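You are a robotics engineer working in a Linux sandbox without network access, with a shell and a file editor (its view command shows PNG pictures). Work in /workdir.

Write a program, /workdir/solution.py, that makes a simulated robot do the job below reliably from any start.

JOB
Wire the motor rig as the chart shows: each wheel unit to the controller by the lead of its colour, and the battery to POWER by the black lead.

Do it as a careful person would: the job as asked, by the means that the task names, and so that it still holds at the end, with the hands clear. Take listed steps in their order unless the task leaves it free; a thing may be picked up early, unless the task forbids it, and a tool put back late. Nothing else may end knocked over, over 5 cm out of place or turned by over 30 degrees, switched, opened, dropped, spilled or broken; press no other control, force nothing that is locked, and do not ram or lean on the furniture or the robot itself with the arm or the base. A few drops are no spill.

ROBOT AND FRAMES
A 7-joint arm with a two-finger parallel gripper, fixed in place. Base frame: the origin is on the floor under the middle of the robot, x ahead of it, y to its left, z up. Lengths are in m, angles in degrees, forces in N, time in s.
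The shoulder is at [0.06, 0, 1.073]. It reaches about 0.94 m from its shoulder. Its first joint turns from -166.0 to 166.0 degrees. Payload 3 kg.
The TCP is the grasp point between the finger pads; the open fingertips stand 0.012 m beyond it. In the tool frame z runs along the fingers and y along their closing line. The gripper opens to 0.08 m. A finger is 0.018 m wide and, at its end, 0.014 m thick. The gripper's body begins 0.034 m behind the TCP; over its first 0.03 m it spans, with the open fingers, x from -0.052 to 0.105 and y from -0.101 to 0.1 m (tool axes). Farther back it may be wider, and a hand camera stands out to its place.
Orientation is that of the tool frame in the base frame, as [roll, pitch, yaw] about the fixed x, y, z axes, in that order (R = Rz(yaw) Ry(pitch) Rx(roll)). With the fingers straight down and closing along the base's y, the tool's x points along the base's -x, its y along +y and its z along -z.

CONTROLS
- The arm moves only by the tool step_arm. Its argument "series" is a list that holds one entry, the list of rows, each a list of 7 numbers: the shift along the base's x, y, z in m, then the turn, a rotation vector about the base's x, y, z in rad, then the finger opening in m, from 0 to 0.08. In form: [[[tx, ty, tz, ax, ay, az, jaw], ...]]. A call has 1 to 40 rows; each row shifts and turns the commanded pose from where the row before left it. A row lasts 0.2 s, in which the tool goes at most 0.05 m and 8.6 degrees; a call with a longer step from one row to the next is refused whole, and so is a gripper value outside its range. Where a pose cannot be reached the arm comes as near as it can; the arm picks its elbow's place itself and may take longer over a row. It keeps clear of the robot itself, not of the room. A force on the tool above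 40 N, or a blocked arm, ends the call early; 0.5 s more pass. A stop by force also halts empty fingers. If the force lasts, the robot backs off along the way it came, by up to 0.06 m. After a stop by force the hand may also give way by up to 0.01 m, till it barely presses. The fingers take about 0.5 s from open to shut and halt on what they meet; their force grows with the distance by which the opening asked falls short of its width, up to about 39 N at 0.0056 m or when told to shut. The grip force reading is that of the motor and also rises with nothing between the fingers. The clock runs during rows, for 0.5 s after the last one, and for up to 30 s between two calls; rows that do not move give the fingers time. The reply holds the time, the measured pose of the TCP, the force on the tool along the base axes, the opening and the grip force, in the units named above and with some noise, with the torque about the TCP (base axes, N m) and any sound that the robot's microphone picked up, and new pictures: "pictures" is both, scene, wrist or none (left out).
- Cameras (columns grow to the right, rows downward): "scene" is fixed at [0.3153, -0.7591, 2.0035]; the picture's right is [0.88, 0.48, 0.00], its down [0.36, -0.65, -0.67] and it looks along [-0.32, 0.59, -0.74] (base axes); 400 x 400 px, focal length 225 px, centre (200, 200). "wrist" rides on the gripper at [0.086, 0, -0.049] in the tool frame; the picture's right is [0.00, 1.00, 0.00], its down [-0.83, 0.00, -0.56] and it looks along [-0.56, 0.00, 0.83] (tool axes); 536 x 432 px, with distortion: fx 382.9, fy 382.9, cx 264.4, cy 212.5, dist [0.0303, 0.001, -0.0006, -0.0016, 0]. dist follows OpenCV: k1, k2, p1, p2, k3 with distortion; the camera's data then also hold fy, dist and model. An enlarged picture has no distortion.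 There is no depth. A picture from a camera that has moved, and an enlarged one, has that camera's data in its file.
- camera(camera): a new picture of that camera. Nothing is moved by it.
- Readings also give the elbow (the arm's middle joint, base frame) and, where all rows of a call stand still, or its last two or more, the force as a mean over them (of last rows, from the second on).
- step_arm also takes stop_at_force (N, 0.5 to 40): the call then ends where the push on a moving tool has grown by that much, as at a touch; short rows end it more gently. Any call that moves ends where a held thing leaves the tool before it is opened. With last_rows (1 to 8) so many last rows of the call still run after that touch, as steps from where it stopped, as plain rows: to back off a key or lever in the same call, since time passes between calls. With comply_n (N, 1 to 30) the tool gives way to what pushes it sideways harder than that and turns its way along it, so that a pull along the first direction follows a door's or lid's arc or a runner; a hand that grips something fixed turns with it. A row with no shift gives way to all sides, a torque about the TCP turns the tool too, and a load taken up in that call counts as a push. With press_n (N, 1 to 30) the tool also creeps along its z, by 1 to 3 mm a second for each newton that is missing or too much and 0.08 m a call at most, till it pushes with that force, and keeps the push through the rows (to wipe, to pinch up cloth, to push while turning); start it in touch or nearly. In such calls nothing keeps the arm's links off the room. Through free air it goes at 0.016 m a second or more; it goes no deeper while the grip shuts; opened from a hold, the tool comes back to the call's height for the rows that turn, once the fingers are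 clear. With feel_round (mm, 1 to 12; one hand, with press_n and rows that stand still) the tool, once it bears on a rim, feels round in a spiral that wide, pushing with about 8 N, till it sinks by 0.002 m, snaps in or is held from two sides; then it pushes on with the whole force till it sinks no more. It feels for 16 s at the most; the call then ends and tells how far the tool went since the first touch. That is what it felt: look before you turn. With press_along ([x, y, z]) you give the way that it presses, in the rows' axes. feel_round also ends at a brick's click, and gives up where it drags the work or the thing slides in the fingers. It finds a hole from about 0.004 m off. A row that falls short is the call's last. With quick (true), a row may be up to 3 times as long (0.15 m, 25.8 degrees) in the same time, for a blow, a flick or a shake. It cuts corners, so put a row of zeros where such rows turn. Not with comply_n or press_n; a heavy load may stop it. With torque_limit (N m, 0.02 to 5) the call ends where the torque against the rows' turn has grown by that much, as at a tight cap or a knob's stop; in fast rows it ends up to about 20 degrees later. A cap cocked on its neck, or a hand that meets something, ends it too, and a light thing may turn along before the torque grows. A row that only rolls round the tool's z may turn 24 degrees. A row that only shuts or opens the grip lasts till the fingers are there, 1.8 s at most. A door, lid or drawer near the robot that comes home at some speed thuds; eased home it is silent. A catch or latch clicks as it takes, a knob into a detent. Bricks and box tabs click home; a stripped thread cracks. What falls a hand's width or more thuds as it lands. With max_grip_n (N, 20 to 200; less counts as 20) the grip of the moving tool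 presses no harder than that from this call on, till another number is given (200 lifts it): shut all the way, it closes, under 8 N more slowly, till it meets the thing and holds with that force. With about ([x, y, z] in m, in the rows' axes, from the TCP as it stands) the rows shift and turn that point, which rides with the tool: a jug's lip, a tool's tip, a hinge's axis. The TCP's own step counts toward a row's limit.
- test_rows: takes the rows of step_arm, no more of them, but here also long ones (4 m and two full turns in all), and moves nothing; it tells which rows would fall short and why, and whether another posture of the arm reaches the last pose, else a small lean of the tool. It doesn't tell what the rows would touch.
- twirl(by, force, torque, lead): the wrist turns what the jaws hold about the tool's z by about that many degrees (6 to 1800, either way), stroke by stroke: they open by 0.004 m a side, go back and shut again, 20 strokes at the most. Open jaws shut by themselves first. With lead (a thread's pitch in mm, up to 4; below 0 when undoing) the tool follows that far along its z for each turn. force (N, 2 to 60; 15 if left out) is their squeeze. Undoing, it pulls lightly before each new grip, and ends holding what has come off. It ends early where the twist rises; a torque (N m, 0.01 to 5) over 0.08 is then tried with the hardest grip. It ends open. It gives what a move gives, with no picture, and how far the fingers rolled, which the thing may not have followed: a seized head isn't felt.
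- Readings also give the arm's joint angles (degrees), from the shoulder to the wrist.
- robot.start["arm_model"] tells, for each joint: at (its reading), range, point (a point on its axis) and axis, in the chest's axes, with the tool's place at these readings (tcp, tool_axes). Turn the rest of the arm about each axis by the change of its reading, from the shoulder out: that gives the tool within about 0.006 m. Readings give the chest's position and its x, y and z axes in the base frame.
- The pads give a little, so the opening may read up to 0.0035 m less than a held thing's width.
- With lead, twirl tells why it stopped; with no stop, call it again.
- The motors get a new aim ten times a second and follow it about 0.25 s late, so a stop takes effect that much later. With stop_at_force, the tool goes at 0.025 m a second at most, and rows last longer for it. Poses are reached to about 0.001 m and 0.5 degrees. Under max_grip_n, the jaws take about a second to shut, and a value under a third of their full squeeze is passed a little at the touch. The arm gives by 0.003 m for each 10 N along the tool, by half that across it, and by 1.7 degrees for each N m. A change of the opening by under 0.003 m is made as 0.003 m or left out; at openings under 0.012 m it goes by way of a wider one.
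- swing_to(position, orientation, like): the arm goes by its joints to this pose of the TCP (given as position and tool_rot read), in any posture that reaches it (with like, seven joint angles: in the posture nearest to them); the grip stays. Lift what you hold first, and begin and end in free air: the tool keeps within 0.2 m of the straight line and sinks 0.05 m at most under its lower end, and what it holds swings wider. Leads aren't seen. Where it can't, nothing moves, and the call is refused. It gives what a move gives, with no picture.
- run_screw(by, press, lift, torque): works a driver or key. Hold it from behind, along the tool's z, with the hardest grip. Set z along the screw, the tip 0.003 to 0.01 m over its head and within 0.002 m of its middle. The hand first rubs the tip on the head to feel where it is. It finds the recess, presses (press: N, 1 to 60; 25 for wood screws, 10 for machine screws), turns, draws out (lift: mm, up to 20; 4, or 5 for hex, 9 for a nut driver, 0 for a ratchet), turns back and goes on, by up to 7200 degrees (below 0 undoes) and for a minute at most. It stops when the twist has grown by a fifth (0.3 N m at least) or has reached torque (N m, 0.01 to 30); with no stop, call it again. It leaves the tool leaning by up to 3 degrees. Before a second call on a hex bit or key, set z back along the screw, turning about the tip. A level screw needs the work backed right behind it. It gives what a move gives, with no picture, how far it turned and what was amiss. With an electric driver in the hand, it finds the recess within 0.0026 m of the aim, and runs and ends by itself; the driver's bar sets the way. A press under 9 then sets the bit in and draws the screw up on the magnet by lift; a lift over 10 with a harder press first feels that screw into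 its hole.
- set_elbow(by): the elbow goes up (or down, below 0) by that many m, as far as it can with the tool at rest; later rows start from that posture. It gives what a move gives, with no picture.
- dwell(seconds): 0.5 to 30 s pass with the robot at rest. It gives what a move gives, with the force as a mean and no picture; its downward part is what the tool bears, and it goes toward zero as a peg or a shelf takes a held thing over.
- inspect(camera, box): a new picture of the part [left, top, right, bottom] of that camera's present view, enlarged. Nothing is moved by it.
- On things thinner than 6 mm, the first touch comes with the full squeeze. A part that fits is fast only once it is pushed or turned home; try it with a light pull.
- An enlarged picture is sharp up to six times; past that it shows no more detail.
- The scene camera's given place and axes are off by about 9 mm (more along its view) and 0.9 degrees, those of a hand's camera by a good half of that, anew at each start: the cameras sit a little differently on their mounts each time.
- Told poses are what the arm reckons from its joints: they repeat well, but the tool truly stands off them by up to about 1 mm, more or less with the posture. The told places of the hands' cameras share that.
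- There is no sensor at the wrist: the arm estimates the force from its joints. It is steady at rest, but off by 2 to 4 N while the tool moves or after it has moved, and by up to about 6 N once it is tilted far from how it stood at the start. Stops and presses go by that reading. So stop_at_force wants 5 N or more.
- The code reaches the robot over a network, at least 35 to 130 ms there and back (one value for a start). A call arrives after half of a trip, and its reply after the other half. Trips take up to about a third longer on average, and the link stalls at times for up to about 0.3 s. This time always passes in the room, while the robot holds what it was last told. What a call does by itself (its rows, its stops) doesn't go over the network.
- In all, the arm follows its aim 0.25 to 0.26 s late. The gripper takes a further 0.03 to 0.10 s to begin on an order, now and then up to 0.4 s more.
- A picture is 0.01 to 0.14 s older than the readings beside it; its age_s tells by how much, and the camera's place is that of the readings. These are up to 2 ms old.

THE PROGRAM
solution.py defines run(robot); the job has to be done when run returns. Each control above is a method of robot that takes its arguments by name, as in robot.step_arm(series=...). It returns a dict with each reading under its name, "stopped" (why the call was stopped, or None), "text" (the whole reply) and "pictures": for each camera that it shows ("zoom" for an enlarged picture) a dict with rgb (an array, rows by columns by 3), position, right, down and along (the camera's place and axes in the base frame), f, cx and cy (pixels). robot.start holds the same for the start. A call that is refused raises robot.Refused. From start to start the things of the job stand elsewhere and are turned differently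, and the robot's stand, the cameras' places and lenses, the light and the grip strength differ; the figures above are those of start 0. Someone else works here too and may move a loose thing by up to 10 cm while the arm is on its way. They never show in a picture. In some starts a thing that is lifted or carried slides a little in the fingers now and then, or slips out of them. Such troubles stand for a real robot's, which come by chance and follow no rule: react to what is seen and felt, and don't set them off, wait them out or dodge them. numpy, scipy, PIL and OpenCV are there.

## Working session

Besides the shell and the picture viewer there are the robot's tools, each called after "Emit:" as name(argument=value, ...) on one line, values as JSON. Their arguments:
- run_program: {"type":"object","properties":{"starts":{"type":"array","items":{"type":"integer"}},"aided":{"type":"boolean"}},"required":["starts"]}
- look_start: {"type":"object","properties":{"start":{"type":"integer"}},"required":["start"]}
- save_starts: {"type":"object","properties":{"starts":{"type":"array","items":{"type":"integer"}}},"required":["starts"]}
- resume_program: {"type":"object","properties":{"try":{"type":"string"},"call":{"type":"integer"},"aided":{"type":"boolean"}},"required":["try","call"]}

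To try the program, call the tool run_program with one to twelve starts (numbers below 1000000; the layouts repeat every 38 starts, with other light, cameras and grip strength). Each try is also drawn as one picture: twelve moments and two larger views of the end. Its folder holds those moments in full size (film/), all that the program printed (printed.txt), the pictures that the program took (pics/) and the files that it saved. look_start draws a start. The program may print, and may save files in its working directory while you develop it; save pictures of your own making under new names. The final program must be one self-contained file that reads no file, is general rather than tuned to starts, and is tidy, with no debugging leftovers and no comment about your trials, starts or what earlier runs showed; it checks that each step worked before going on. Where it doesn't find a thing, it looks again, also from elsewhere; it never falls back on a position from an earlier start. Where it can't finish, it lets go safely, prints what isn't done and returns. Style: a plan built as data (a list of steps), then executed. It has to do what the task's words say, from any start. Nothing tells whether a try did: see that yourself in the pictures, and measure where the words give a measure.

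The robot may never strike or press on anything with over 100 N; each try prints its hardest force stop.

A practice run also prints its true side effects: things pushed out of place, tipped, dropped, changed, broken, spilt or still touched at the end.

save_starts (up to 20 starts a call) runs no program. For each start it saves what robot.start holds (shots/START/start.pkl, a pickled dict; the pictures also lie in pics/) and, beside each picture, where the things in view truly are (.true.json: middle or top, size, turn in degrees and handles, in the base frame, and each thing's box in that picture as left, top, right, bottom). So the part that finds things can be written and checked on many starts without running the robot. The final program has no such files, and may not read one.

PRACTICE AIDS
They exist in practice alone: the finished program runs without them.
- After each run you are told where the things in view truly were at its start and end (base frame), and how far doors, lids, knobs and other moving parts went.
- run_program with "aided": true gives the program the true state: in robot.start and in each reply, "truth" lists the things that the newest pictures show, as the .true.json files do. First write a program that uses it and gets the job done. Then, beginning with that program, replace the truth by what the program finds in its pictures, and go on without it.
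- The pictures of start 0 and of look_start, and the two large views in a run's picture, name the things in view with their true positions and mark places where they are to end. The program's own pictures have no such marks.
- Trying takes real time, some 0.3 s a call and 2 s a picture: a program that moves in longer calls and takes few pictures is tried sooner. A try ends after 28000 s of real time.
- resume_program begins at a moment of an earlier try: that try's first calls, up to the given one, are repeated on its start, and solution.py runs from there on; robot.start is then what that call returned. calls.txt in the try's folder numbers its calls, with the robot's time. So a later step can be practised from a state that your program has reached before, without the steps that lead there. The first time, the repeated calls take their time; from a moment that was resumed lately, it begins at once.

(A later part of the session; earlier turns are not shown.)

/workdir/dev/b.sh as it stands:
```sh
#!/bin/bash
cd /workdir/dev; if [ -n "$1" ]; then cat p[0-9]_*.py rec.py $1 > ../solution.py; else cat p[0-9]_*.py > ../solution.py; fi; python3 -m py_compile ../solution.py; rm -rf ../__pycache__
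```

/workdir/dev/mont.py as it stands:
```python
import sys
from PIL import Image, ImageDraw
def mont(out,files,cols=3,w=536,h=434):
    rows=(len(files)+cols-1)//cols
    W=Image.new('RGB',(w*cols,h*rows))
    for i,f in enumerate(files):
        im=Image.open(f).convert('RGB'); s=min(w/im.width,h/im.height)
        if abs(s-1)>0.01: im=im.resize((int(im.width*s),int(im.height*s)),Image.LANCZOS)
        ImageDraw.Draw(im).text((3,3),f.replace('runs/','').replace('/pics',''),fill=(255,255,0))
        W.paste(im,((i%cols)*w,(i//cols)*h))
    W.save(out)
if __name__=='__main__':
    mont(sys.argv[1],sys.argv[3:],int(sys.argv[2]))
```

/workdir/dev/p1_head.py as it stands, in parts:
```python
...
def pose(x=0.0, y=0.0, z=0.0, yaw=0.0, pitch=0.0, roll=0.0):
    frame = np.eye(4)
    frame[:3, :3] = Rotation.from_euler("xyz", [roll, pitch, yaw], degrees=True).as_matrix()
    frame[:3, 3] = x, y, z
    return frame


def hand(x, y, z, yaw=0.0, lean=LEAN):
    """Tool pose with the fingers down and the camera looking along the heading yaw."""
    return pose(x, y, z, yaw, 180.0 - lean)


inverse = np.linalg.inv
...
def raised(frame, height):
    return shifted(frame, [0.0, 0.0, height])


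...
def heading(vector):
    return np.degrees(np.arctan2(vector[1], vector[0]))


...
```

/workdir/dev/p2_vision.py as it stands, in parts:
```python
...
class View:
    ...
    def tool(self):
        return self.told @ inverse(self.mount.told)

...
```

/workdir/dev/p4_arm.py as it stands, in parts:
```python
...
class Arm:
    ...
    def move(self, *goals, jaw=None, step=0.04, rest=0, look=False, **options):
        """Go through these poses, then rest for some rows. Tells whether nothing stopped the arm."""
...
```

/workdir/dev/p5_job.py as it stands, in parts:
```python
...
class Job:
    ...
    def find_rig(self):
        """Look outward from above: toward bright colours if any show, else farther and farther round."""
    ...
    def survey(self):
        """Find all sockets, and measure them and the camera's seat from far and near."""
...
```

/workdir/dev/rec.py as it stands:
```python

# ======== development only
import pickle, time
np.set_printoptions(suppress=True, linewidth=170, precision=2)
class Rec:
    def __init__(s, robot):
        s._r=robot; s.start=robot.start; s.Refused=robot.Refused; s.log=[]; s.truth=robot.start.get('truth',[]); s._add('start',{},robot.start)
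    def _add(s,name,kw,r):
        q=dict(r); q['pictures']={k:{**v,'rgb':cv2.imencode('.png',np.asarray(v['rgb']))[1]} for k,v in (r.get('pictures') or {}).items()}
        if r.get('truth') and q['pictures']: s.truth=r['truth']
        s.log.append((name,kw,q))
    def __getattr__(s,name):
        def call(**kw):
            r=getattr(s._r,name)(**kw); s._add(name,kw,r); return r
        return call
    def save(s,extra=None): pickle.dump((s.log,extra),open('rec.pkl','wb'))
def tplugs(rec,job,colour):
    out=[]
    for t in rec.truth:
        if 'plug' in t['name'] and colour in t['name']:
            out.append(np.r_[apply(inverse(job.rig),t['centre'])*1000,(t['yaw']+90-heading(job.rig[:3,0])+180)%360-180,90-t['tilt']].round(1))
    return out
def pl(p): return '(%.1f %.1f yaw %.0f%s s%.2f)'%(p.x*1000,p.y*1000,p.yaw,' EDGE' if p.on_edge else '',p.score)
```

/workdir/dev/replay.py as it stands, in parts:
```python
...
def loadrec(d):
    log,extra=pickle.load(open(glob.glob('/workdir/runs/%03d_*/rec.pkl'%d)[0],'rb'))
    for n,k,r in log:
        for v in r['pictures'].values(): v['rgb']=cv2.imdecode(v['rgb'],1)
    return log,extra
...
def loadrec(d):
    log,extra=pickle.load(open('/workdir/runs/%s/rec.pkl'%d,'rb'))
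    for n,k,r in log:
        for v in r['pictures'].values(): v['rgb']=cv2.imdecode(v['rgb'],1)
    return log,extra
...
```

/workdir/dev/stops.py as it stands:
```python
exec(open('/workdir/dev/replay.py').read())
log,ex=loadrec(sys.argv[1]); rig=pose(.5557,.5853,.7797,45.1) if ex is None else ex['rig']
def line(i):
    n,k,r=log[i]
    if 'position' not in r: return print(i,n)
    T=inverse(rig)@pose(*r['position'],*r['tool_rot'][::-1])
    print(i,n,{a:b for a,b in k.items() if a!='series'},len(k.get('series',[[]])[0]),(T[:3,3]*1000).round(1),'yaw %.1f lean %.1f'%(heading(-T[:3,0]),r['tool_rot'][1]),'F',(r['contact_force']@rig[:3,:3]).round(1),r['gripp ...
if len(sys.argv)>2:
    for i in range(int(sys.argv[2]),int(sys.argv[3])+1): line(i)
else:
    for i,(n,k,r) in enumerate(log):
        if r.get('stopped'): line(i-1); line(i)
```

```bash
cd /workdir/dev; python3 stops.py 009_start0 75 80; python3 - <<'EOF'
exec(open('/workdir/dev/replay.py').read())
log,ex=loadrec('009_start0'); rig=pose(.5557,.5853,.7797,45.1)
for i in (76,77,78,80): print(np.array(log[i][2]['torque'])@rig[:3,:3])
EOF
cd ..; python3 dev/mont.py pics/m.png 3 $(ls runs/009_start0/pics/*wrist.png | tail -4 | head -3)
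```

```text
75 step_arm {'pictures': 'wrist'} 5 [-102.1  -51.2   41.8] yaw -18.7 lean 9.9 F [-0.3 -0.6 -0.3] 0.0403 111.1  
76 step_arm {} 2 [-94.1 -54.4  -8. ] yaw -21.2 lean 10.2 F [-0.1  1.1  1.1] 0.0323 113.1  
77 step_arm {'stop_at_force': 8} 4 [-92.9 -53.4 -23. ] yaw -21.2 lean 10.0 F [0.9 0.2 6.5] 0.0323 114.6  
78 step_arm {'pictures': 'wrist'} 2 [-93.3 -54.  -23.1] yaw -21.2 lean 10.0 F [ 0.1 -0.4  7.1] 0.0191 115.8  
79 inspect
80 step_arm {'pictures': 'wrist'} 8 [-31.4  23.5  13.7] yaw -0.2 lean 9.5 F [-1.1  0.6  0. ] 0.0191 118.5  
[-0.19  0.06  0.03]
[-0.11  0.09  0.13]
[-0.2   0.08  0.09]
[-0.11 -0.19  0.09]
```

View /workdir/pics/m.png

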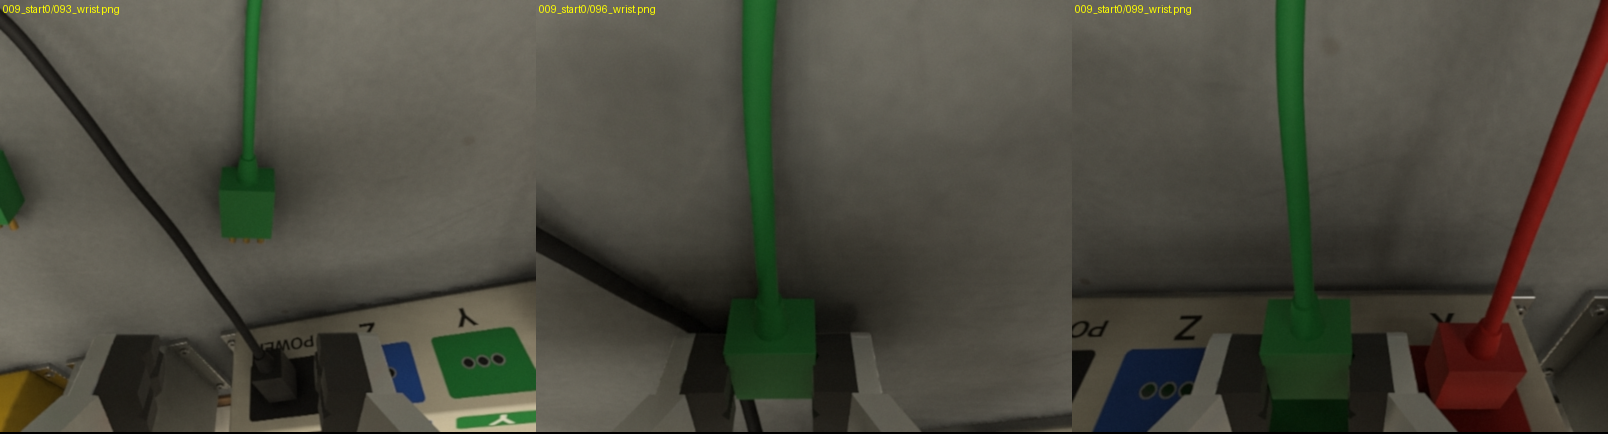

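```bash
cd /workdir/dev; cat > e3.py <<'EOF'
def run(robot):
    rec=Rec(robot); job=Job(rec); arm=job.arm
    try:
        job.find_rig(); job.survey(); rig=job.rig
        print('rig',rig[:3,3]*1000,round(heading(rig[:3,0]),2))
        for y,z,yaw,lean,x0 in ((0,-0.025,0,10,-0.05),(0,-0.021,0,10,-0.05),(0,-0.017,0,10,-0.05),(0,-0.021,0,0,-0.05),(-0.175,-0.008,0,10,-0.05),(-0.175,0.0,0,0,-0.05),(-0.26,-0.022,0,18,-0.05),(-0.36,-0.024,-20,10,-0.09),(-0.35,-0.024,-45,10,-0.11),(-0.21,-0.024,20,10,-0.08),(-0.22,-0.024,45,10,-0.11)):
            a=rig@hand(x0,y,z,yaw,lean)
            arm.move(raised(arm.aim,0.05),raised(a,0.07),raised(a,0.01),jaw=0.015,rest=1); ok=arm.move(a,step=0.002,stop_at_force=6)
            r=arm.move(rig@hand(-0.013,y,z,yaw,lean),step=0.0016,stop_at_force=6) if ok else None
            print((y,z,yaw,lean),ok,r,(inverse(rig)@arm.tool)[:3,3]*1000)
            if (y,z) in ((-0.175,0.0),(-0.21,-0.024)):
                p=rec.start['pictures']['scene']; d=arm.tool[:3,3]+[0,0,0.04]-p['position']; u,v=(np.array([d@p['right'],d@p['down']])/(d@p['along'])*p['f']+200).astype(int).tolist()
                rec.inspect(camera='scene',box=[u-33,v-33,u+33,v+33])
            arm.move(a)
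    finally: rec.save()
EOF
bash b.sh e3.py
```

```text
(no output)
```

Emit:
run_program(starts=[10], aided=true)

```text
start 10: the program crashed; ended at 16 s after 7 calls; force stops 0; side effects: none; picture: runs/010_start10/film.png
truly, at the start (base frame, m): red motor lead middle [0.277, 0.498, 0.743]; red motor plug middle [0.391, 0.568, 0.747], turned -36.0 degrees; green motor lead middle [0.418, 0.36, 0.743]; green motor plug middle [0.419, 0.494, 0.747], turned -22.0 degrees; green motor plug middle [0.511, 0.455, 0.747], turned -22.0 degrees; blue motor lead middle [0.117, 0.648, 0.743]; black power lead middle [0.335, 0.303, 0.742]; black power plug middle [0.436, 0.389, 0.747], turned -73.0 degrees; black power plug middle [0.469, 0.294, 0.747], turned -70.0 degrees
truly, at the end (base frame, m): red motor lead middle [0.277, 0.498, 0.743]; red motor plug middle [0.31, 0.627, 0.747], turned -36.0 degrees; blue motor lead middle [0.117, 0.648, 0.743]; blue motor plug middle [0.22, 0.732, 0.747], turned -73.0 degrees; blue motor plug middle [0.25, 0.637, 0.747], turned -73.0 degrees; black power lead middle [0.335, 0.303, 0.742]; wiring chart middle [0.651, 0.739, 0.873], turned -42.0 degrees
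Traceback (most recent call last):
  File "solution.py", line 736, in run
    job.find_rig(); job.survey(); rig=job.rig
                    ~~~~~~~~~~^^
  File "solution.py", line 693, in survey
    raise Trouble("not all sockets are made out")
<run_path>.Trouble: not all sockets are made out
```

```bash
cd /workdir; d=$(ls -d runs/* | tail -1); rm pics/m.png; python3 dev/mont.py pics/m.png 2 $d/pics/*zoom.png
```

```text
Traceback (most recent call last):
  File "/workdir/dev/mont.py", line 13, in <module>
    mont(sys.argv[1],sys.argv[3:],int(sys.argv[2]))
    ~~~~^^^^^^^^^^^^^^^^^^^^^^^^^^^^^^^^^^^^^^^^^^^
  File "/workdir/dev/mont.py", line 7, in mont
    im=Image.open(f).convert('RGB'); s=min(w/im.width,h/im.height)
       ~~~~~~~~~~^^^
FileNotFoundError: [Errno 2] No such file or directory: 'runs/010_start10/pics/*zoom.png'
```

View /workdir/pics/m.png

```text
The path /workdir/pics/m.png does not exist. Please provide a valid path.
```

```bash
cd /workdir/dev; ls -la; wc -l *.py; cat b.sh; cat p1_head.py p2_vision.py
```

```text
total 108
drwxr-xr-x 2 agent agent  4096 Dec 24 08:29 .
drwxr-xr-x 7 agent agent  4096 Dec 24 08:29 ..
-rwxr-xr-x 1 agent agent   197 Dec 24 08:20 b.sh
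-rw-r--r-- 1 agent agent  4214 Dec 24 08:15 ba0.py
-rw-r--r-- 1 agent agent  2140 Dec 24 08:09 base.py
-rw-r--r-- 1 agent agent   664 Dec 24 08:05 cam.py
-rw-r--r-- 1 agent agent   733 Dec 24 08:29 cmdtrack.py
-rw-r--r-- 1 agent agent   385 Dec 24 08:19 e1.py
-rw-r--r-- 1 agent agent  2409 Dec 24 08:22 e2.py
-rw-r--r-- 1 agent agent  1193 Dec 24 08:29 e3.py
-rw-r--r-- 1 agent agent   301 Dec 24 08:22 ed.py
-rw-r--r-- 1 agent agent   587 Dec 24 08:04 mont.py
-rw-r--r-- 1 agent agent  2238 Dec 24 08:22 p1_head.py
-rw-r--r-- 1 agent agent 20499 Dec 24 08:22 p2_vision.py
-rw-r--r-- 1 agent agent  2091 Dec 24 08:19 p3_held.py
-rw-r--r-- 1 agent agent  3748 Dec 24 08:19 p4_arm.py
-rw-r--r-- 1 agent agent  3551 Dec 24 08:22 p5_job.py
-rw-r--r-- 1 agent agent  1165 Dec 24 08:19 rec.py
-rw-r--r-- 1 agent agent  1479 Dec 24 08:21 replay.py
-rw-r--r-- 1 agent agent   737 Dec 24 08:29 stops.py
-rw-r--r-- 1 agent agent   724 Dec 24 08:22 t1.py
   57 ba0.py
   31 base.py
   13 cam.py
    9 cmdtrack.py
    7 e1.py
   35 e2.py
   15 e3.py
    7 ed.py
   13 mont.py
   81 p1_head.py
  433 p2_vision.py
   41 p3_held.py
   85 p4_arm.py
   69 p5_job.py
   23 rec.py
   27 replay.py
   12 stops.py
   11 t1.py
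  969 total
#!/bin/bash
cd /workdir/dev; if [ -n "$1" ]; then cat p[0-9]_*.py rec.py $1 > ../solution.py; else cat p[0-9]_*.py > ../solution.py; fi; python3 -m py_compile ../solution.py; rm -rf ../__pycache__
"""Wire the motor rig: every lead joins the two sockets of its colour.

Poses are 4 x 4 matrices. The rig's frame has its origin amid the controller's
sockets, x into their face, y to the left and z up. A plug's frame has its origin
in the middle of the plug's body and x along the pins.
"""
import itertools
from dataclasses import dataclass
from functools import cached_property

import cv2
import numpy as np
from scipy import ndimage
from scipy.optimize import least_squares
from scipy.spatial.transform import Rotation

MM = 0.001
COLOURS = ("red", "green", "blue", "black")

# The parts.
PANEL = (36 * MM, 28 * MM)      # coloured field round each socket
SOCKET_PITCH = 46 * MM          # on the controller
SOCKET_HEIGHT = 40 * MM         # above the table
BODY_LENGTH = 26 * MM
BODY_HEIGHT = 14 * MM
BODY_WIDTH = {"red": 20 * MM, "green": 20 * MM, "blue": 20 * MM, "black": 14 * MM}
PIN_LENGTH = {"red": 9 * MM, "green": 9 * MM, "blue": 9 * MM, "black": 9.5 * MM}
SLEEVE_LENGTH = 10 * MM         # strain relief behind the body

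# The hand.
LEAN = 10.0                     # degrees by which the fingers point toward the pins
LOOK_JAW = 40 * MM


class Trouble(Exception):
    """A step did not work."""


# ---------------------------------------------------------------- geometry

def pose(x=0.0, y=0.0, z=0.0, yaw=0.0, pitch=0.0, roll=0.0):
    frame = np.eye(4)
    frame[:3, :3] = Rotation.from_euler("xyz", [roll, pitch, yaw], degrees=True).as_matrix()
    frame[:3, 3] = x, y, z
    return frame


def hand(x, y, z, yaw=0.0, lean=LEAN):
    """Tool pose with the fingers down and the camera looking along the heading yaw."""
    return pose(x, y, z, yaw, 180.0 - lean)


inverse = np.linalg.inv


def apply(frame, points):
    return np.asarray(points) @ frame[:3, :3].T + frame[:3, 3]


def shifted(frame, shift):
    moved = frame.copy()
    moved[:3, 3] += shift
    return moved


def raised(frame, height):
    return shifted(frame, [0.0, 0.0, height])


def turn_between(start, end):
    return Rotation.from_matrix(end[:3, :3] @ start[:3, :3].T).as_rotvec()


def heading(vector):
    return np.degrees(np.arctan2(vector[1], vector[0]))


def grid(*axes):
    return np.array(list(itertools.product(*axes)), float)


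# ---------------------------------------------------------------- pictures

class Mount:
    """Where the hand camera sits on the tool: as the robot tells it, and as measured."""

    def __init__(self):
        self.samples = []
        self.told = np.eye(4)
        self.error = np.zeros(6)    # shift at the TCP (m), then turn about it (degrees)

    def note(self, tool, camera):
        self.samples.append(inverse(tool) @ camera)
        samples = np.array(self.samples)
        self.told[:3, :3] = Rotation.from_matrix(samples[:, :3, :3]).mean().as_matrix()
        self.told[:3, 3] = np.median(samples[:, :3, 3], axis=0)

    def measured(self, error=None):
        return pose(*(self.error if error is None else error)) @ self.told


class View:
    """One picture of the hand camera."""

    def __init__(self, picture, mount, jaw):
        self.rgb = np.asarray(picture["rgb"], np.float32)
        self.size = np.array(self.rgb.shape[1::-1])
        self.focal = np.array([picture["f"], picture.get("fy", picture["f"])])
        self.centre = np.array([picture["cx"], picture["cy"]])
        self.dist = np.array(picture.get("dist", np.zeros(5)), float)
        self.told = np.eye(4)
        self.told[:3] = np.column_stack([picture[k] for k in ("right", "down", "along", "position")])
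        self.mount = mount
        self.jaw = jaw

    @property
    def tool(self):
        return self.told @ inverse(self.mount.told)

    def camera(self, error=None):
        return self.tool @ self.mount.measured(error)

    def project(self, frame, points, error=None):
        """Pixels of points that are given in frame."""
        seen = apply(inverse(self.camera(error)) @ frame, points)
        depth = np.maximum(seen[..., 2], 5 * MM)
        a, b = np.clip(seen[..., 0] / depth, -3, 3), np.clip(seen[..., 1] / depth, -3, 3)
        k1, k2, p1, p2, k3 = self.dist
        r = a * a + b * b
        gain = 1 + r * (k1 + r * (k2 + r * k3))
        bent = [a * gain + 2 * p1 * a * b + p2 * (r + 2 * a * a),
                b * gain + p1 * (r + 2 * b * b) + 2 * p2 * a * b]
        return np.stack(bent, axis=-1) * self.focal + self.centre

    def rays(self, pixels):
        """Directions, in the base frame, in which these pixels look."""
        flat = (np.asarray(pixels, float) - self.centre) / self.focal
        flat = cv2.undistortPoints(flat.reshape(-1, 1, 2), np.eye(3), self.dist).reshape(-1, 2)
        return np.c_[flat, np.ones(len(flat))] @ self.camera()[:3, :3].T

    def holds(self, pixels, margin=1):
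        return np.all((pixels >= margin) & (pixels <= self.size - 1 - margin), axis=-1)

    @cached_property
    def unhidden(self):
        """1 where the picture shows the room, 0 where it shows a finger."""
        mask = np.ones(self.rgb.shape[:2], np.float32)
        tip = grid([-10, 10], [-1, 16], [-7, 12.5]) * MM
        shank = np.r_[grid([-11, 11], [-1, 19], [-5]), grid([-12, 12], [-1, 36], [-25])] * MM
        for side, part in itertools.product((-1, 1), (tip, shank)):
            corners = (part + [0, self.jaw / 2, 0]) * [1, side, 1]
            fill_hull(mask, self.project(self.tool, corners), 0)
        return mask

    def mask(self, colour):
        """1 where the picture has this colour, judged against the greys round about."""
        rgb = self.balanced
        red, green, blue = np.moveaxis(rgb, 2, 0)
        if colour == "black":
            value = rgb.max(axis=2)
            small = np.clip(100 * value[::8, ::8], 0, 255).astype(np.uint8)
            around = cv2.resize(cv2.medianBlur(small, 21), value.shape[::-1]) / 100
            found = (value < 0.62 * np.clip(around, 0.75, 1.3)) & (value - rgb.min(axis=2) < 0.13)
        elif colour == "red":
            found = (red > 1.75 * green) & (red > 1.6 * blue)
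        elif colour == "green":
            found = (green > 1.35 * red) & (green > 1.2 * blue)
        elif colour == "blue":
            found = (blue > 1.6 * red) & (blue > 1.3 * green)
        else:
            found = (green > 2 * blue) & (red > green) & (red < 1.75 * green)
        return found * self.unhidden

    @cached_property
    def balanced(self):
        """The picture scaled so that its usual grey is 1, 1, 1."""
        rgb = cv2.GaussianBlur(self.rgb, (0, 0), 0.8) + 4
        some = rgb[::4, ::4].reshape(-1, 3)
        value = some.max(axis=1)
        grey = (some.min(axis=1) > 0.68 * value) & (value > 0.5 * np.median(value))
        return rgb / (np.median(some[grey], axis=0) if grey.any() else np.median(value))


def fill_hull(image, points, value):
    hull = cv2.convexHull(np.round(np.asarray(points) * 16).astype(np.int32))
    cv2.fillConvexPoly(image, hull, value, shift=4)


def sample(image, pixels):
    """The image's values at these pixels; 0 outside it."""
    table = pixels.reshape(-1, pixels.shape[-2], 2).astype(np.float32)
    parts = [cv2.remap(image, table[i:i + 30000], None, cv2.INTER_LINEAR) for i in range(0, len(table), 30000)]
    return np.concatenate(parts).reshape(pixels.shape[:-1] + image.shape[2:])


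def along_edges(edges, count):
    """Evenly spread points on edges (..., 2 ends, 2), and the edges' normals."""
    run = edges[..., 1, :] - edges[..., 0, :]
    points = edges[..., :1, :] + np.linspace(0, 1, count)[:, None] * run[..., None, :]
    normals = run[..., ::-1] * [1, -1] / (np.linalg.norm(run, axis=-1, keepdims=True) + 1e-9)
    return points, normals


def contrast(view, edges, gap):
    """Mean change of colour across each edge, along its normal; 0 outside the picture."""
    image = cv2.GaussianBlur(view.rgb, (0, 0), 0.6 * gap)
    points, normals = along_edges(edges, 10)
    across = gap * normals[..., None, :]
    inside = view.holds(points, gap)[..., None]
    change = (sample(image, points + across) - sample(image, points - across)) * inside
    return change.sum(axis=-2) / np.maximum(inside.sum(axis=-2), 3)


def trace(view, edges, reach, visible=None):
    """For each expected edge: the nearest true edge's place, its normal and a weight."""
    points, normals = along_edges(edges, 24)
    steps = np.arange(-reach - 2, reach + 2.01, 0.25)
    strip = points[:, None] + steps[:, None, None] * normals[:, None, None]
    usable = view.holds(strip)
    if visible is not None:
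        usable &= sample(visible, strip) > 0.99
    usable = usable.all(axis=1)[:, None, :, None]
    profile = (sample(view.rgb, strip) * usable).sum(axis=2) / np.maximum(usable.sum(axis=2), 1)
    slope = 4 * np.linalg.norm(ndimage.gaussian_filter1d(profile, 3.5, axis=1, order=1, mode="nearest"), axis=2)
    best = 8 + np.argmax((slope * np.exp(-0.5 * (steps / reach) ** 2))[:, 8:-8], axis=1)
    index = np.arange(len(edges))
    for _ in range(4):
        best += np.argmax([slope[index, best + k] for k in (-1, 0, 1)], axis=0) - 1
    low, peak, high = (slope[index, best + k] for k in (-1, 0, 1))
    offset = steps[best] + 0.125 * np.clip((high - low) / (2 * peak - low - high + 1e-9), -1, 1)
    found = (peak >= low) & (peak >= high) & (usable.mean(axis=(1, 2, 3)) > 0.7)
    weight = found * np.clip((peak - 0.5) / 3, 0, 1)
    return edges.mean(axis=1) + offset[:, None] * normals, normals, weight


def fit_edges(views, model, start, spread, reaches, noise=0.3, visible=None, prior=None):
    """Adjust the parameters till model(view, parameters), edges in pixels, lies on the pictures.

    Returns the parameters and, for each view and edge, whether the edge was seen there.
    """
    values, spread = np.array(start, float), np.array(spread, float)
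    prior = values if prior is None else np.array(prior, float)
    visible = visible or [None] * len(views)
    for reach in reaches:
        traced = [trace(v, model(v, values), reach, m) for v, m in zip(views, visible)]
        places, normals, weights = (np.array(part) for part in zip(*traced))

        def misses(scaled):
            middles = np.array([model(v, prior + scaled * spread).mean(axis=1) for v in views])
            return ((middles - places) * normals).sum(axis=2) / noise

        scaled = least_squares(lambda s: np.r_[(misses(s) * weights).ravel(), s],
                               (values - prior) / spread, loss="cauchy", f_scale=reach,
                               diff_step=None, max_nfev=30).x
        values = prior + scaled * spread
    return values, (weights > 0.1) & (np.abs(misses(scaled)) < 4)


# ---------------------------------------------------------------- the fingers as a gauge

def finger_edges(jaw):
    """End and back of both black pads in the tool frame, their normals pointing off the pad."""
    edges = np.array([[[9, 1.5, 9.5], [9, 8, 9.5]], [[9, 9.4, 8], [9, 9.4, 0]]]) * MM + [0, jaw / 2, 0]
    return np.r_[edges, edges[:, ::-1] * [1, -1, 1]]


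def gauge_camera(views, search):
    """Measure the camera's shift on the tool from where the pictures show the finger pads."""
    mount = views[0].mount
    if search:
        steps = np.arange(-16, 16.1, 1.0) * MM
        shifts = grid(steps, steps, 2 * steps[2:-2]) @ mount.told[:3, :3].T
        score = 0
        for view in views:
            edges = view.project(view.tool, finger_edges(view.jaw) - shifts[:, None, None], np.zeros(6))
            score = score + np.sqrt(np.maximum(contrast(view, edges, 3).min(axis=-1), 0)).sum(axis=1)
        mount.error[:3] = shifts[np.argmax(score)]

    def model(view, shift):
        return view.project(view.tool, finger_edges(view.jaw), np.r_[shift, mount.error[3:]])

    mount.error[:3], seen = fit_edges(views, model, mount.error[:3], [10 * MM] * 3, (5, 2))
    return seen.mean() > 0.6


# ---------------------------------------------------------------- the rig

@dataclass
class Socket:
    colour: str
    unit: str
    y: float            # along the rig
    filled: bool = False

    def __str__(self):
        return f"{self.colour} lead to the {self.unit}"


def panel_scores(view, mask, rig, middles):
    """How well a panel of the mask's colour fits at each of these places of the rig's frame (up to 1)."""
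    inner = np.r_[grid([0], np.linspace(-15, 15, 7), [-11, -6, 6, 11]), grid([0], [-15, 15], [0])] * MM
    outer = np.r_[grid([0], [-22, 22], [-9, -3, 3, 9]), grid([0], [-14, -10, 10, 14], [-17, 17.5])] * MM
    inner, outer = (view.project(rig, np.asarray(middles)[:, None] + part) for part in (inner, outer))
    score = sample(mask, inner).mean(axis=1) - sample(mask, outer).mean(axis=1)
    return score * view.holds(outer).all(axis=1)


def spot_controller(view):
    """The rig's frame from three evenly spaced panels in red, green and blue, or None."""
    masks = [view.mask(colour) for colour in COLOURS]
    spots = []
    for index, mask in enumerate(masks[:3]):
        solid = cv2.morphologyEx(mask.astype(np.uint8), cv2.MORPH_OPEN, np.ones((2, 2), np.uint8))
        _, _, stats, centres = cv2.connectedComponentsWithStats(solid, connectivity=4)
        centres = centres[1:][stats[1:, cv2.CC_STAT_AREA] > 50] - 0.5
        if len(centres):
            spots += [(index, ray / -ray[2]) for ray in view.rays(centres) if ray[2] < -0.2]
    best, best_score = None, 0.6
    for trio in itertools.permutations(spots, 3):
        order, (left, middle, right) = zip(*trio)
        span = np.linalg.norm(left - right)
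        if len(set(order)) < 3 or np.linalg.norm(left + right - 2 * middle) >= 0.12 * span:
            continue
        drop = 2 * SOCKET_PITCH / span
        rig = pose(*(view.camera()[:3, 3] + drop * middle), yaw=heading(left - right) - 90)
        if not 0.15 < drop < 0.7 or rig[:3, 0] @ middle < 0:
            continue
        score = np.mean([panel_scores(view, masks[index], rig, [[0, k * SOCKET_PITCH, 0]])[0]
                         for index, k in zip(order, (1, 0, -1))])
        power = panel_scores(view, masks[3], rig, grid([0], [-2, 2], [0]) * SOCKET_PITCH)
        if score > best_score and power.max() > 0.4:
            best, best_score = rig @ pose(y=(np.argmax(power) - 0.5) * SOCKET_PITCH), score
    return best


def spot_sockets(views, rig):
    """The sockets that the pictures show: for each colour one on the controller and one beside it."""
    ys = np.arange(-0.5, 0.5, MM)
    on_controller = np.abs(ys) < 2 * SOCKET_PITCH
    beside = np.abs(ys) > 3.2 * SOCKET_PITCH
    sockets = []
    for colour in COLOURS:
        scores = np.max([panel_scores(v, v.mask(colour), rig, np.outer(ys, [0, 1, 0])) for v in views], axis=0)
        scores = ndimage.gaussian_filter1d(scores, 3)
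        other = "battery" if colour == "black" else "wheel unit"
        for unit, zone in (("controller", on_controller), (other, beside)):
            if unit == "battery":
                case = np.outer(ys, [0, 1, 0])[:, None] + grid([0], [-27, -24, 24, 27], [-5, 5]) * MM
                zone = zone * np.max([sample(v.mask("yellow"), v.project(rig, case)).mean(axis=1) for v in views], axis=0)
            if (scores * zone).max() > 0.4:
                sockets.append(Socket(colour, unit, ys[np.argmax(scores * zone)]))
    return sockets


def align_rig(views, rig, sockets):
    """Shift the rig's frame to where the coloured panels agree best over all pictures."""
    steps = np.arange(-30, 30.1) * MM
    shifts = grid(steps, steps[24:-24:2], steps)
    score = 0
    for view, socket in itertools.product(views, sockets):
        middle = [0, socket.y, 0]
        if socket.colour != "black" and view.holds(view.project(rig, middle), 70):
            score = score + panel_scores(view, cv2.GaussianBlur(view.mask(socket.colour), (0, 0), 2), rig, shifts + middle)
    return rig @ pose(*shifts[np.argmax(score)])


def panel_edges(ys):
    w, h = PANEL[0] / 2, PANEL[1] / 2
    quarter = np.array([[[0, w, 0], [0, w, h - 3 * MM]], [[0, 3 * MM, h], [0, w - 3 * MM, h]]])
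    outline = np.concatenate([quarter * signs for signs in grid([1], [-1, 1], [-1, 1])])
    return np.concatenate([outline + [0, y, 0] for y in ys])


def fit_rig(views, rig, sockets, reaches):
    """Fit the rig, its sockets and the camera's turn on the tool to the panels' outlines.

    Returns the rig's frame and, for each view and socket, the share of the outline that fits.
    """
    mount = views[0].mount

    def model(view, values):
        error = np.r_[mount.error[:3], values[4:7]]
        return view.project(rig @ pose(values[0], 0, values[1], values[2], 0, values[3]), panel_edges(values[7:]), error)

    ys = [socket.y for socket in sockets]
    spread = [20 * MM, 20 * MM, 3, 0.05] + [0.6] * 3 + [10 * MM] * len(ys)
    values, seen = fit_edges(views, model, np.r_[np.zeros(4), mount.error[3:], ys], spread, reaches,
                             visible=[view.unhidden for view in views], prior=np.r_[np.zeros(7), ys])
    mount.error[3:] = values[4:7]
    for socket, y in zip(sockets, values[7:]):
        socket.y = y
    return (rig @ pose(values[0], 0, values[1], values[2], 0, values[3]),
            seen.reshape(len(views), len(ys), -1).mean(axis=2))


# ---------------------------------------------------------------- the plugs

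@dataclass
class Plug:
    """A plug that lies on the table, in the rig's frame."""
    colour: str
    x: float
    y: float
    yaw: float
    on_edge: bool
    score: float

    @property
    def section(self):
        """Width and height as it lies."""
        flat = (BODY_WIDTH[self.colour], BODY_HEIGHT)
        return flat[::-1] if self.on_edge else flat

    @property
    def frame(self):
        return pose(self.x, self.y, self.section[1] / 2 - SOCKET_HEIGHT, self.yaw)

    def distance(self, other):
        return np.hypot(self.x - other.x, self.y - other.y)


def plug_parts(width, height):
    """Corner points of a plug's body, its sleeve and the first bit of its cable."""
    def ring(x, radius):
        angles = np.arange(12) * np.pi / 6
        return np.c_[np.full(12, x), radius * np.cos(angles), radius * np.sin(angles)]

    back = -BODY_LENGTH / 2
    end = back - SLEEVE_LENGTH
    return (grid([back, -back - 0.5 * MM], [-width / 2, width / 2], [-height / 2, height / 2]),
            np.r_[ring(back, 4 * MM), ring(end, 2.8 * MM)],
            np.r_[ring(end, 2 * MM), ring(end - 12 * MM, 2 * MM)])


def match_plug(view, mask, rig, plug, reach):
    """Slide the plug's outline over the mask, seen from above, to where it fits best."""
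    cell, half = 0.5 * MM, 84
    slack = int(reach / cell)
    middle = plug.frame[:3, 3]
    eye = (inverse(rig) @ view.camera())[:3, 3]
    shape = np.zeros((2 * half + 1,) * 2, np.float32)
    for part in plug_parts(*plug.section):
        rays = apply(plug.frame, part) - eye
        flat = eye + rays * (middle[2] - eye[2]) / rays[:, 2:]
        fill_hull(shape, (flat - middle)[:, :2] / cell + half, 1)
    rim = cv2.dilate(shape, np.ones((13, 13), np.uint8)) - shape
    steps = np.arange(-half - slack, half + slack + 1) * cell
    patch = sample(mask, view.project(rig, middle + np.stack(np.meshgrid(steps, steps, [0]), axis=-1)[:, :, 0]))
    scores = cv2.matchTemplate(patch, (shape - 0.8 * rim) / shape.sum(), cv2.TM_CCORR)
    _, score, _, (column, row) = cv2.minMaxLoc(cv2.GaussianBlur(scores, (0, 0), 0.8))
    return Plug(plug.colour, plug.x + (column - slack) * cell, plug.y + (row - slack) * cell,
                (plug.yaw + 180) % 360 - 180, plug.on_edge, score)


def refine_plug(view, rig, plug):
    """Fit the body's edges to the picture; the score then also counts how many of them are there."""
    half = np.array([BODY_LENGTH - MM, *plug.section]) / 2
    middle = np.array([-0.5 * MM, 0, 0])
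    frame = rig @ plug.frame
    eye = (inverse(frame) @ view.camera())[:3, 3]
    edges = []
    for axis, (s, t), end in itertools.product(range(3), grid([-1, 1], [-1, 1]), (-0.85, 0.85)):
        side = np.roll([0, s, t], axis)
        if (side * eye - half).max() > 0.12 * np.linalg.norm(eye):
            edges.append(middle + half * [side, np.roll([end, s, t], axis)])
    edges = np.array(edges)
    pixel = np.linalg.norm(eye) / view.focal[0]
    steps = np.arange(-3.5, 3.6, 0.5) * MM
    tried = grid(steps, steps, [0], np.arange(-16, 17, 2))
    turns = Rotation.from_euler("z", tried[:, 3:], degrees=True).as_matrix()
    points = np.einsum("nij,ekj->neki", turns, edges) + tried[:, None, None, :3]
    strength = np.linalg.norm(contrast(view, view.project(frame, points), max(1.0, 0.5 * MM / pixel)), axis=-1)
    start = tried[np.argmax(np.sqrt(strength).sum(axis=1))]
    values, seen = fit_edges([view], lambda v, p: v.project(frame @ pose(*p), edges), start,
                             [2 * MM, 2 * MM, 0.1 * MM, 5], (2,), noise=0.35)
    x, y, _ = apply(plug.frame, values[:3])
    return Plug(plug.colour, x, y, plug.yaw + values[3], plug.on_edge, (plug.score + seen.mean()) / 2)


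def spot_plugs(view, rig, colour):
    """The plugs of this colour that lie in front of the rig, the clearest first."""
    mask = view.mask(colour)
    level = BODY_HEIGHT / 2 - SOCKET_HEIGHT
    table = np.stack(np.meshgrid(np.arange(-0.42, 0, MM), np.arange(-0.65, 0.65, MM), [level]), axis=-1)[:, :, 0]
    solid = (sample(mask, view.project(rig, table)) > 0.5).astype(np.uint8)
    solid[:, -2:] = 0
    girth = cv2.distanceTransform(solid, cv2.DIST_L2, 5)
    plugs = []
    for _ in range(8):
        peak = np.unravel_index(np.argmax(girth), girth.shape)
        if girth[peak] < 5.5:
            break
        if girth[peak] > 22:
            labels, _ = ndimage.label(girth > 4)
            girth[labels == labels[peak]] = 0
            continue
        cv2.circle(girth, (int(peak[1]), int(peak[0])), 17, 0, -1)
        x, y, _ = table[peak]
        fits = []
        for on_edge in (False,) if colour == "black" else (False, True):
            best = Plug(colour, x, y, 0.0, on_edge, 0.0)
            for turns, reach in ((range(0, 360, 15), 10 * MM), (range(-12, 13, 4), 3 * MM), (range(-3, 4), 2 * MM)):
                best = max((match_plug(view, mask, rig, Plug(colour, best.x, best.y, best.yaw + turn, on_edge, 0.0), reach)
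                            for turn in turns), key=lambda plug: plug.score)
            fits.append(best)
        fits = [refine_plug(view, rig, fit) for fit in fits if fit.score > 0.45]
        for fit in fits:
            corners = view.project(rig @ fit.frame, np.concatenate(plug_parts(*fit.section)[:2]))
            if fit.score > 0.6 and fit.x < -8 * MM and sample(view.unhidden, corners).min() > 0.5:
                plugs.append(fit)
    plugs.sort(key=lambda plug: -plug.score)
    return [p for i, p in enumerate(plugs) if all(p.distance(q) > 12 * MM for q in plugs[:i])]
```

```bash
cd /workdir/dev; cat p3_held.py p4_arm.py p5_job.py
```

```text
def held_edges(colour):
    """The edges of a plug's body that the camera sees between the fingers."""
    a, b, c = BODY_LENGTH / 2, BODY_WIDTH[colour] / 2, BODY_HEIGHT / 2
    half = np.array([
        [[-a, 4.2 * MM, -c], [-a, b - 0.5 * MM, -c]],           # back, lower edge
        [[-a, 0, c], [-a, b - 1.5 * MM, c]],                    # back, upper edge
        [[a - MM, 0, c], [a - MM, b - 2.5 * MM, c]],            # front, upper edge
        [[-a, b, -c + 0.5 * MM], [-a, b, -c + 4 * MM]],         # back, side
        [[-a, b, c - 5 * MM], [-a, b, c - 0.5 * MM]],
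    ])
    return np.r_[half, half * [1, -1, 1]]


def hold_frame(x, y, z, tilt, yaw=0.0, roll=0.0):
    """A plug in the tool's frame, from its place and nose-down tilt with the hand at its usual lean."""
    return inverse(hand(0, 0, 0)) @ pose(x, y, z, yaw, tilt, roll)


def fit_held(view, colour, guess):
    """Measure how the plug sits in the fingers: hold_frame's values, and which edges were seen."""
    edges = held_edges(colour)
    level = view.tool @ inverse(hand(0, 0, 0))
    best = np.array(guess, float)
    for span, step, tilts, gap in ((7, 0.5, np.arange(-30, 31, 3), 6), (1.5, 0.15, np.arange(-4, 4.1, 0.5), 2.5)):
        steps = np.arange(-span, span + 0.01, step) * MM
        moves = grid(tilts, steps, [0], steps)[:, [1, 2, 3, 0]]
        tried = best[:4] + moves
        turns = Rotation.from_euler("y", tried[:, 3:], degrees=True).as_matrix()
        points = np.einsum("nij,ekj->neki", turns, edges) + tried[:, None, None, :3]
        strength = np.linalg.norm(contrast(view, view.project(level, points), gap), axis=-1)
        away = (((tried - guess[:4]) / [5 * MM, 5 * MM, 5 * MM, 20]) ** 2).sum(axis=1)
        best[:4] = tried[np.argmax(np.log1p(strength / 3).sum(axis=1) - 0.5 * away)]

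    def model(view, values):
        return view.project(view.tool @ hold_frame(*values), edges)

    prior = np.r_[best[0], 0, best[2:4], 0, 0]
    values, seen = fit_edges([view], model, best, [MM, 0.2 * MM, MM, 3, 0.2, 0.3], (4, 2.5), noise=0.6, prior=prior)
    return values, seen[0]


# ---------------------------------------------------------------- the arm

class Arm:
    """Moves the tool to poses, and keeps track of the pose that the robot is commanded to."""

    def __init__(self, robot):
        self.robot = robot
        self.reading = robot.start
        self.mount = Mount()
        self.aim = self.tool
        self.aim_count = 1      # readings that the estimate of the commanded pose rests on
        self.jaw = min(self.opening, 0.08)
        self.sounds = ""

    @property
    def tool(self):
        return pose(*self.reading["position"], *self.reading["tool_rot"][::-1])

    @property
    def opening(self):
        return self.reading["gripper_width"]

    @property
    def force(self):
        return np.array(self.reading.get("mean force", self.reading["contact_force"]))

    def rows(self, goals, step):
        rows = []
        for start, end in zip([self.aim, *goals], goals):
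            shift, turn = end[:3, 3] - start[:3, 3], turn_between(start, end)
            count = int(max(np.linalg.norm(shift) / step, np.degrees(np.linalg.norm(turn)) / 8)) + 1
            rows += [[*(shift / count).tolist(), *(turn / count).tolist(), float(self.jaw)]] * count
        return rows

    def move(self, *goals, jaw=None, step=0.04, rest=0, look=False, **options):
        """Go through these poses, then rest for some rows. Tells whether nothing stopped the arm."""
        if jaw is not None:
            self.jaw = jaw
        rows = self.rows(goals, step) + [[0.0] * 6 + [float(self.jaw)]] * rest
        start, end = self.aim, (goals[-1] if goals else self.aim).copy()
        for first in range(0, len(rows), 40):
            if look and first + 40 >= len(rows):
                options["pictures"] = "wrist"
            self.reading = self.robot.step_arm(series=[rows[first:first + 40]], **options)
            self.sounds += str(self.reading.get("heard", ""))
            if self.reading["stopped"]:
                break
        stopped = self.reading["stopped"]
        line = end[:3, 3] - start[:3, 3]
        if stopped and "stop_at_force" in options and len(goals) == 1 and line.any():
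            end[:3, 3] += line * ((self.tool - end)[:3, 3] @ line) / (line @ line)
        self.track(end)
        return not stopped

    def track(self, expected):
        """The tool scatters round the commanded pose, so the readings are averaged."""
        shift, turn = (self.tool - expected)[:3, 3], turn_between(expected, self.tool)
        lost = np.linalg.norm(shift) > 1.6 * MM or np.degrees(np.linalg.norm(turn)) > 1.0
        self.aim_count = 1 if lost else min(self.aim_count + 1, 8)
        self.aim = shifted(expected, shift / self.aim_count)
        self.aim[:3, :3] = Rotation.from_rotvec(turn / self.aim_count).as_matrix() @ expected[:3, :3]

    def grip(self, jaw):
        self.move(jaw=jaw, rest=2)

    def look(self, *goals, jaw=None):
        self.move(*goals, jaw=jaw, rest=2, look=True)
        if "wrist" not in (self.reading.get("pictures") or {}):
            self.move(rest=2, look=True)
        view = View(self.reading["pictures"]["wrist"], self.mount, self.opening)
        if len(self.mount.samples) < 6:
            self.mount.note(self.tool, view.told)
        self.last_view = view
        return view

    def zoom(self, points):
        """An enlarged picture of these points of the tool's frame."""
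        view = self.last_view
        pixels = view.project(view.tool, points)
        low = np.clip(pixels.min(axis=0), 0, view.size - 60)
        high = np.clip(pixels.max(axis=0), low + 60, view.size)
        reply = self.robot.inspect(camera="wrist", box=[int(v) for v in (*low, *high)])
        return View(reply["pictures"]["zoom"], self.mount, self.opening)


# ---------------------------------------------------------------- the job

class Job:
    def __init__(self, robot):
        self.arm = Arm(robot)
        self.shoulder = np.array(robot.start["chest position"]) + robot.start["arm_model"]["point"][0]
        self.rig = None
        self.sockets = []
        self.plugs = {colour: [] for colour in COLOURS}     # loose plugs, as last seen

    def find_rig(self):
        """Look outward from above: toward bright colours if any show, else farther and farther round."""
        bearing = heading(self.arm.tool[:3, 3] - self.shoulder)
        waiting = [bearing + turn for turn in (0, -35, 35, -70, 70, -105, 105, -140, 140)]
        done = []
        while waiting and len(done) < 14:
            goal = waiting.pop(0)
            if abs(goal) > 140 or any(abs(goal - other) < 8 for other in done):
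                continue
            arc = np.linspace(bearing, goal, int(abs(goal - bearing) / 20) + 2)[1:]
            view = self.arm.look(*[pose(*self.shoulder, yaw=a) @ hand(0.45, 0, 0.08, lean=5) for a in arc], jaw=LOOK_JAW)
            bearing = goal
            done.append(goal)
            if len(done) == 1:
                gauge_camera([view], search=True)
            self.rig = spot_controller(view)
            if self.rig is not None:
                return
            rows, columns = np.nonzero(view.mask("red") + view.mask("green"))
            if len(rows) > 100:
                ray = view.rays([[np.median(columns), np.median(rows)]])[0]
                waiting.insert(0, heading(view.camera()[:3, 3] + 0.55 * ray - self.shoulder))
        raise Trouble("the controller is nowhere to be seen")

    def survey(self):
        """Find all sockets, and measure them and the camera's seat from far and near."""
        far = [self.arm.look(self.rig @ hand(-0.25, y, 0.3, lean=0), jaw=LOOK_JAW) for y in (0.14, -0.14)]
        if not gauge_camera(far, search=True):
            raise Trouble("the finger pads are not made out")
        self.rig = next((rig for rig in map(spot_controller, far) if rig is not None), self.rig)
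        for reaches in ((4, 2), (3, 2)):
            self.sockets = spot_sockets(far, self.rig)
            if len(self.sockets) < 3:
                raise Trouble("the sockets are not made out")
            self.rig, _ = fit_rig(far, self.rig, self.sockets, reaches)
        ys = sorted(socket.y for socket in self.sockets)
        near = [self.arm.look(self.rig @ hand(-0.05, y, 0.085)) for y in np.linspace(ys[0] + 0.055, ys[-1] - 0.055, 4)]
        self.rig = align_rig(far + near, self.rig, self.sockets)
        for reaches in ((5, 3), (2,)):
            gauge_camera(far + near, search=False)
            self.rig, seen = fit_rig(far + near, self.rig, self.sockets, reaches)
        if len(self.sockets) < 2 * len(COLOURS) or seen[len(far):].max(axis=0).min() < 0.6:
            raise Trouble("not all sockets are made out")
        self.views = far + near
        for view, colour in itertools.product(far, COLOURS):
            self.note_plugs(view, colour)

    def note_plugs(self, view, colour):
        found = spot_plugs(view, self.rig, colour)
        kept = [old for old in self.plugs[colour] if all(old.distance(new) > 15 * MM for new in found)]
        self.plugs[colour] = found + kept
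        return found

    def measure_hold(self, colour, guess):
        box = grid([-15 * MM, 15 * MM], [-14 * MM, 14 * MM], [-14 * MM, 11 * MM])
        view = self.arm.zoom(apply(hold_frame(*guess), box))
        return fit_held(view, colour, guess)
```

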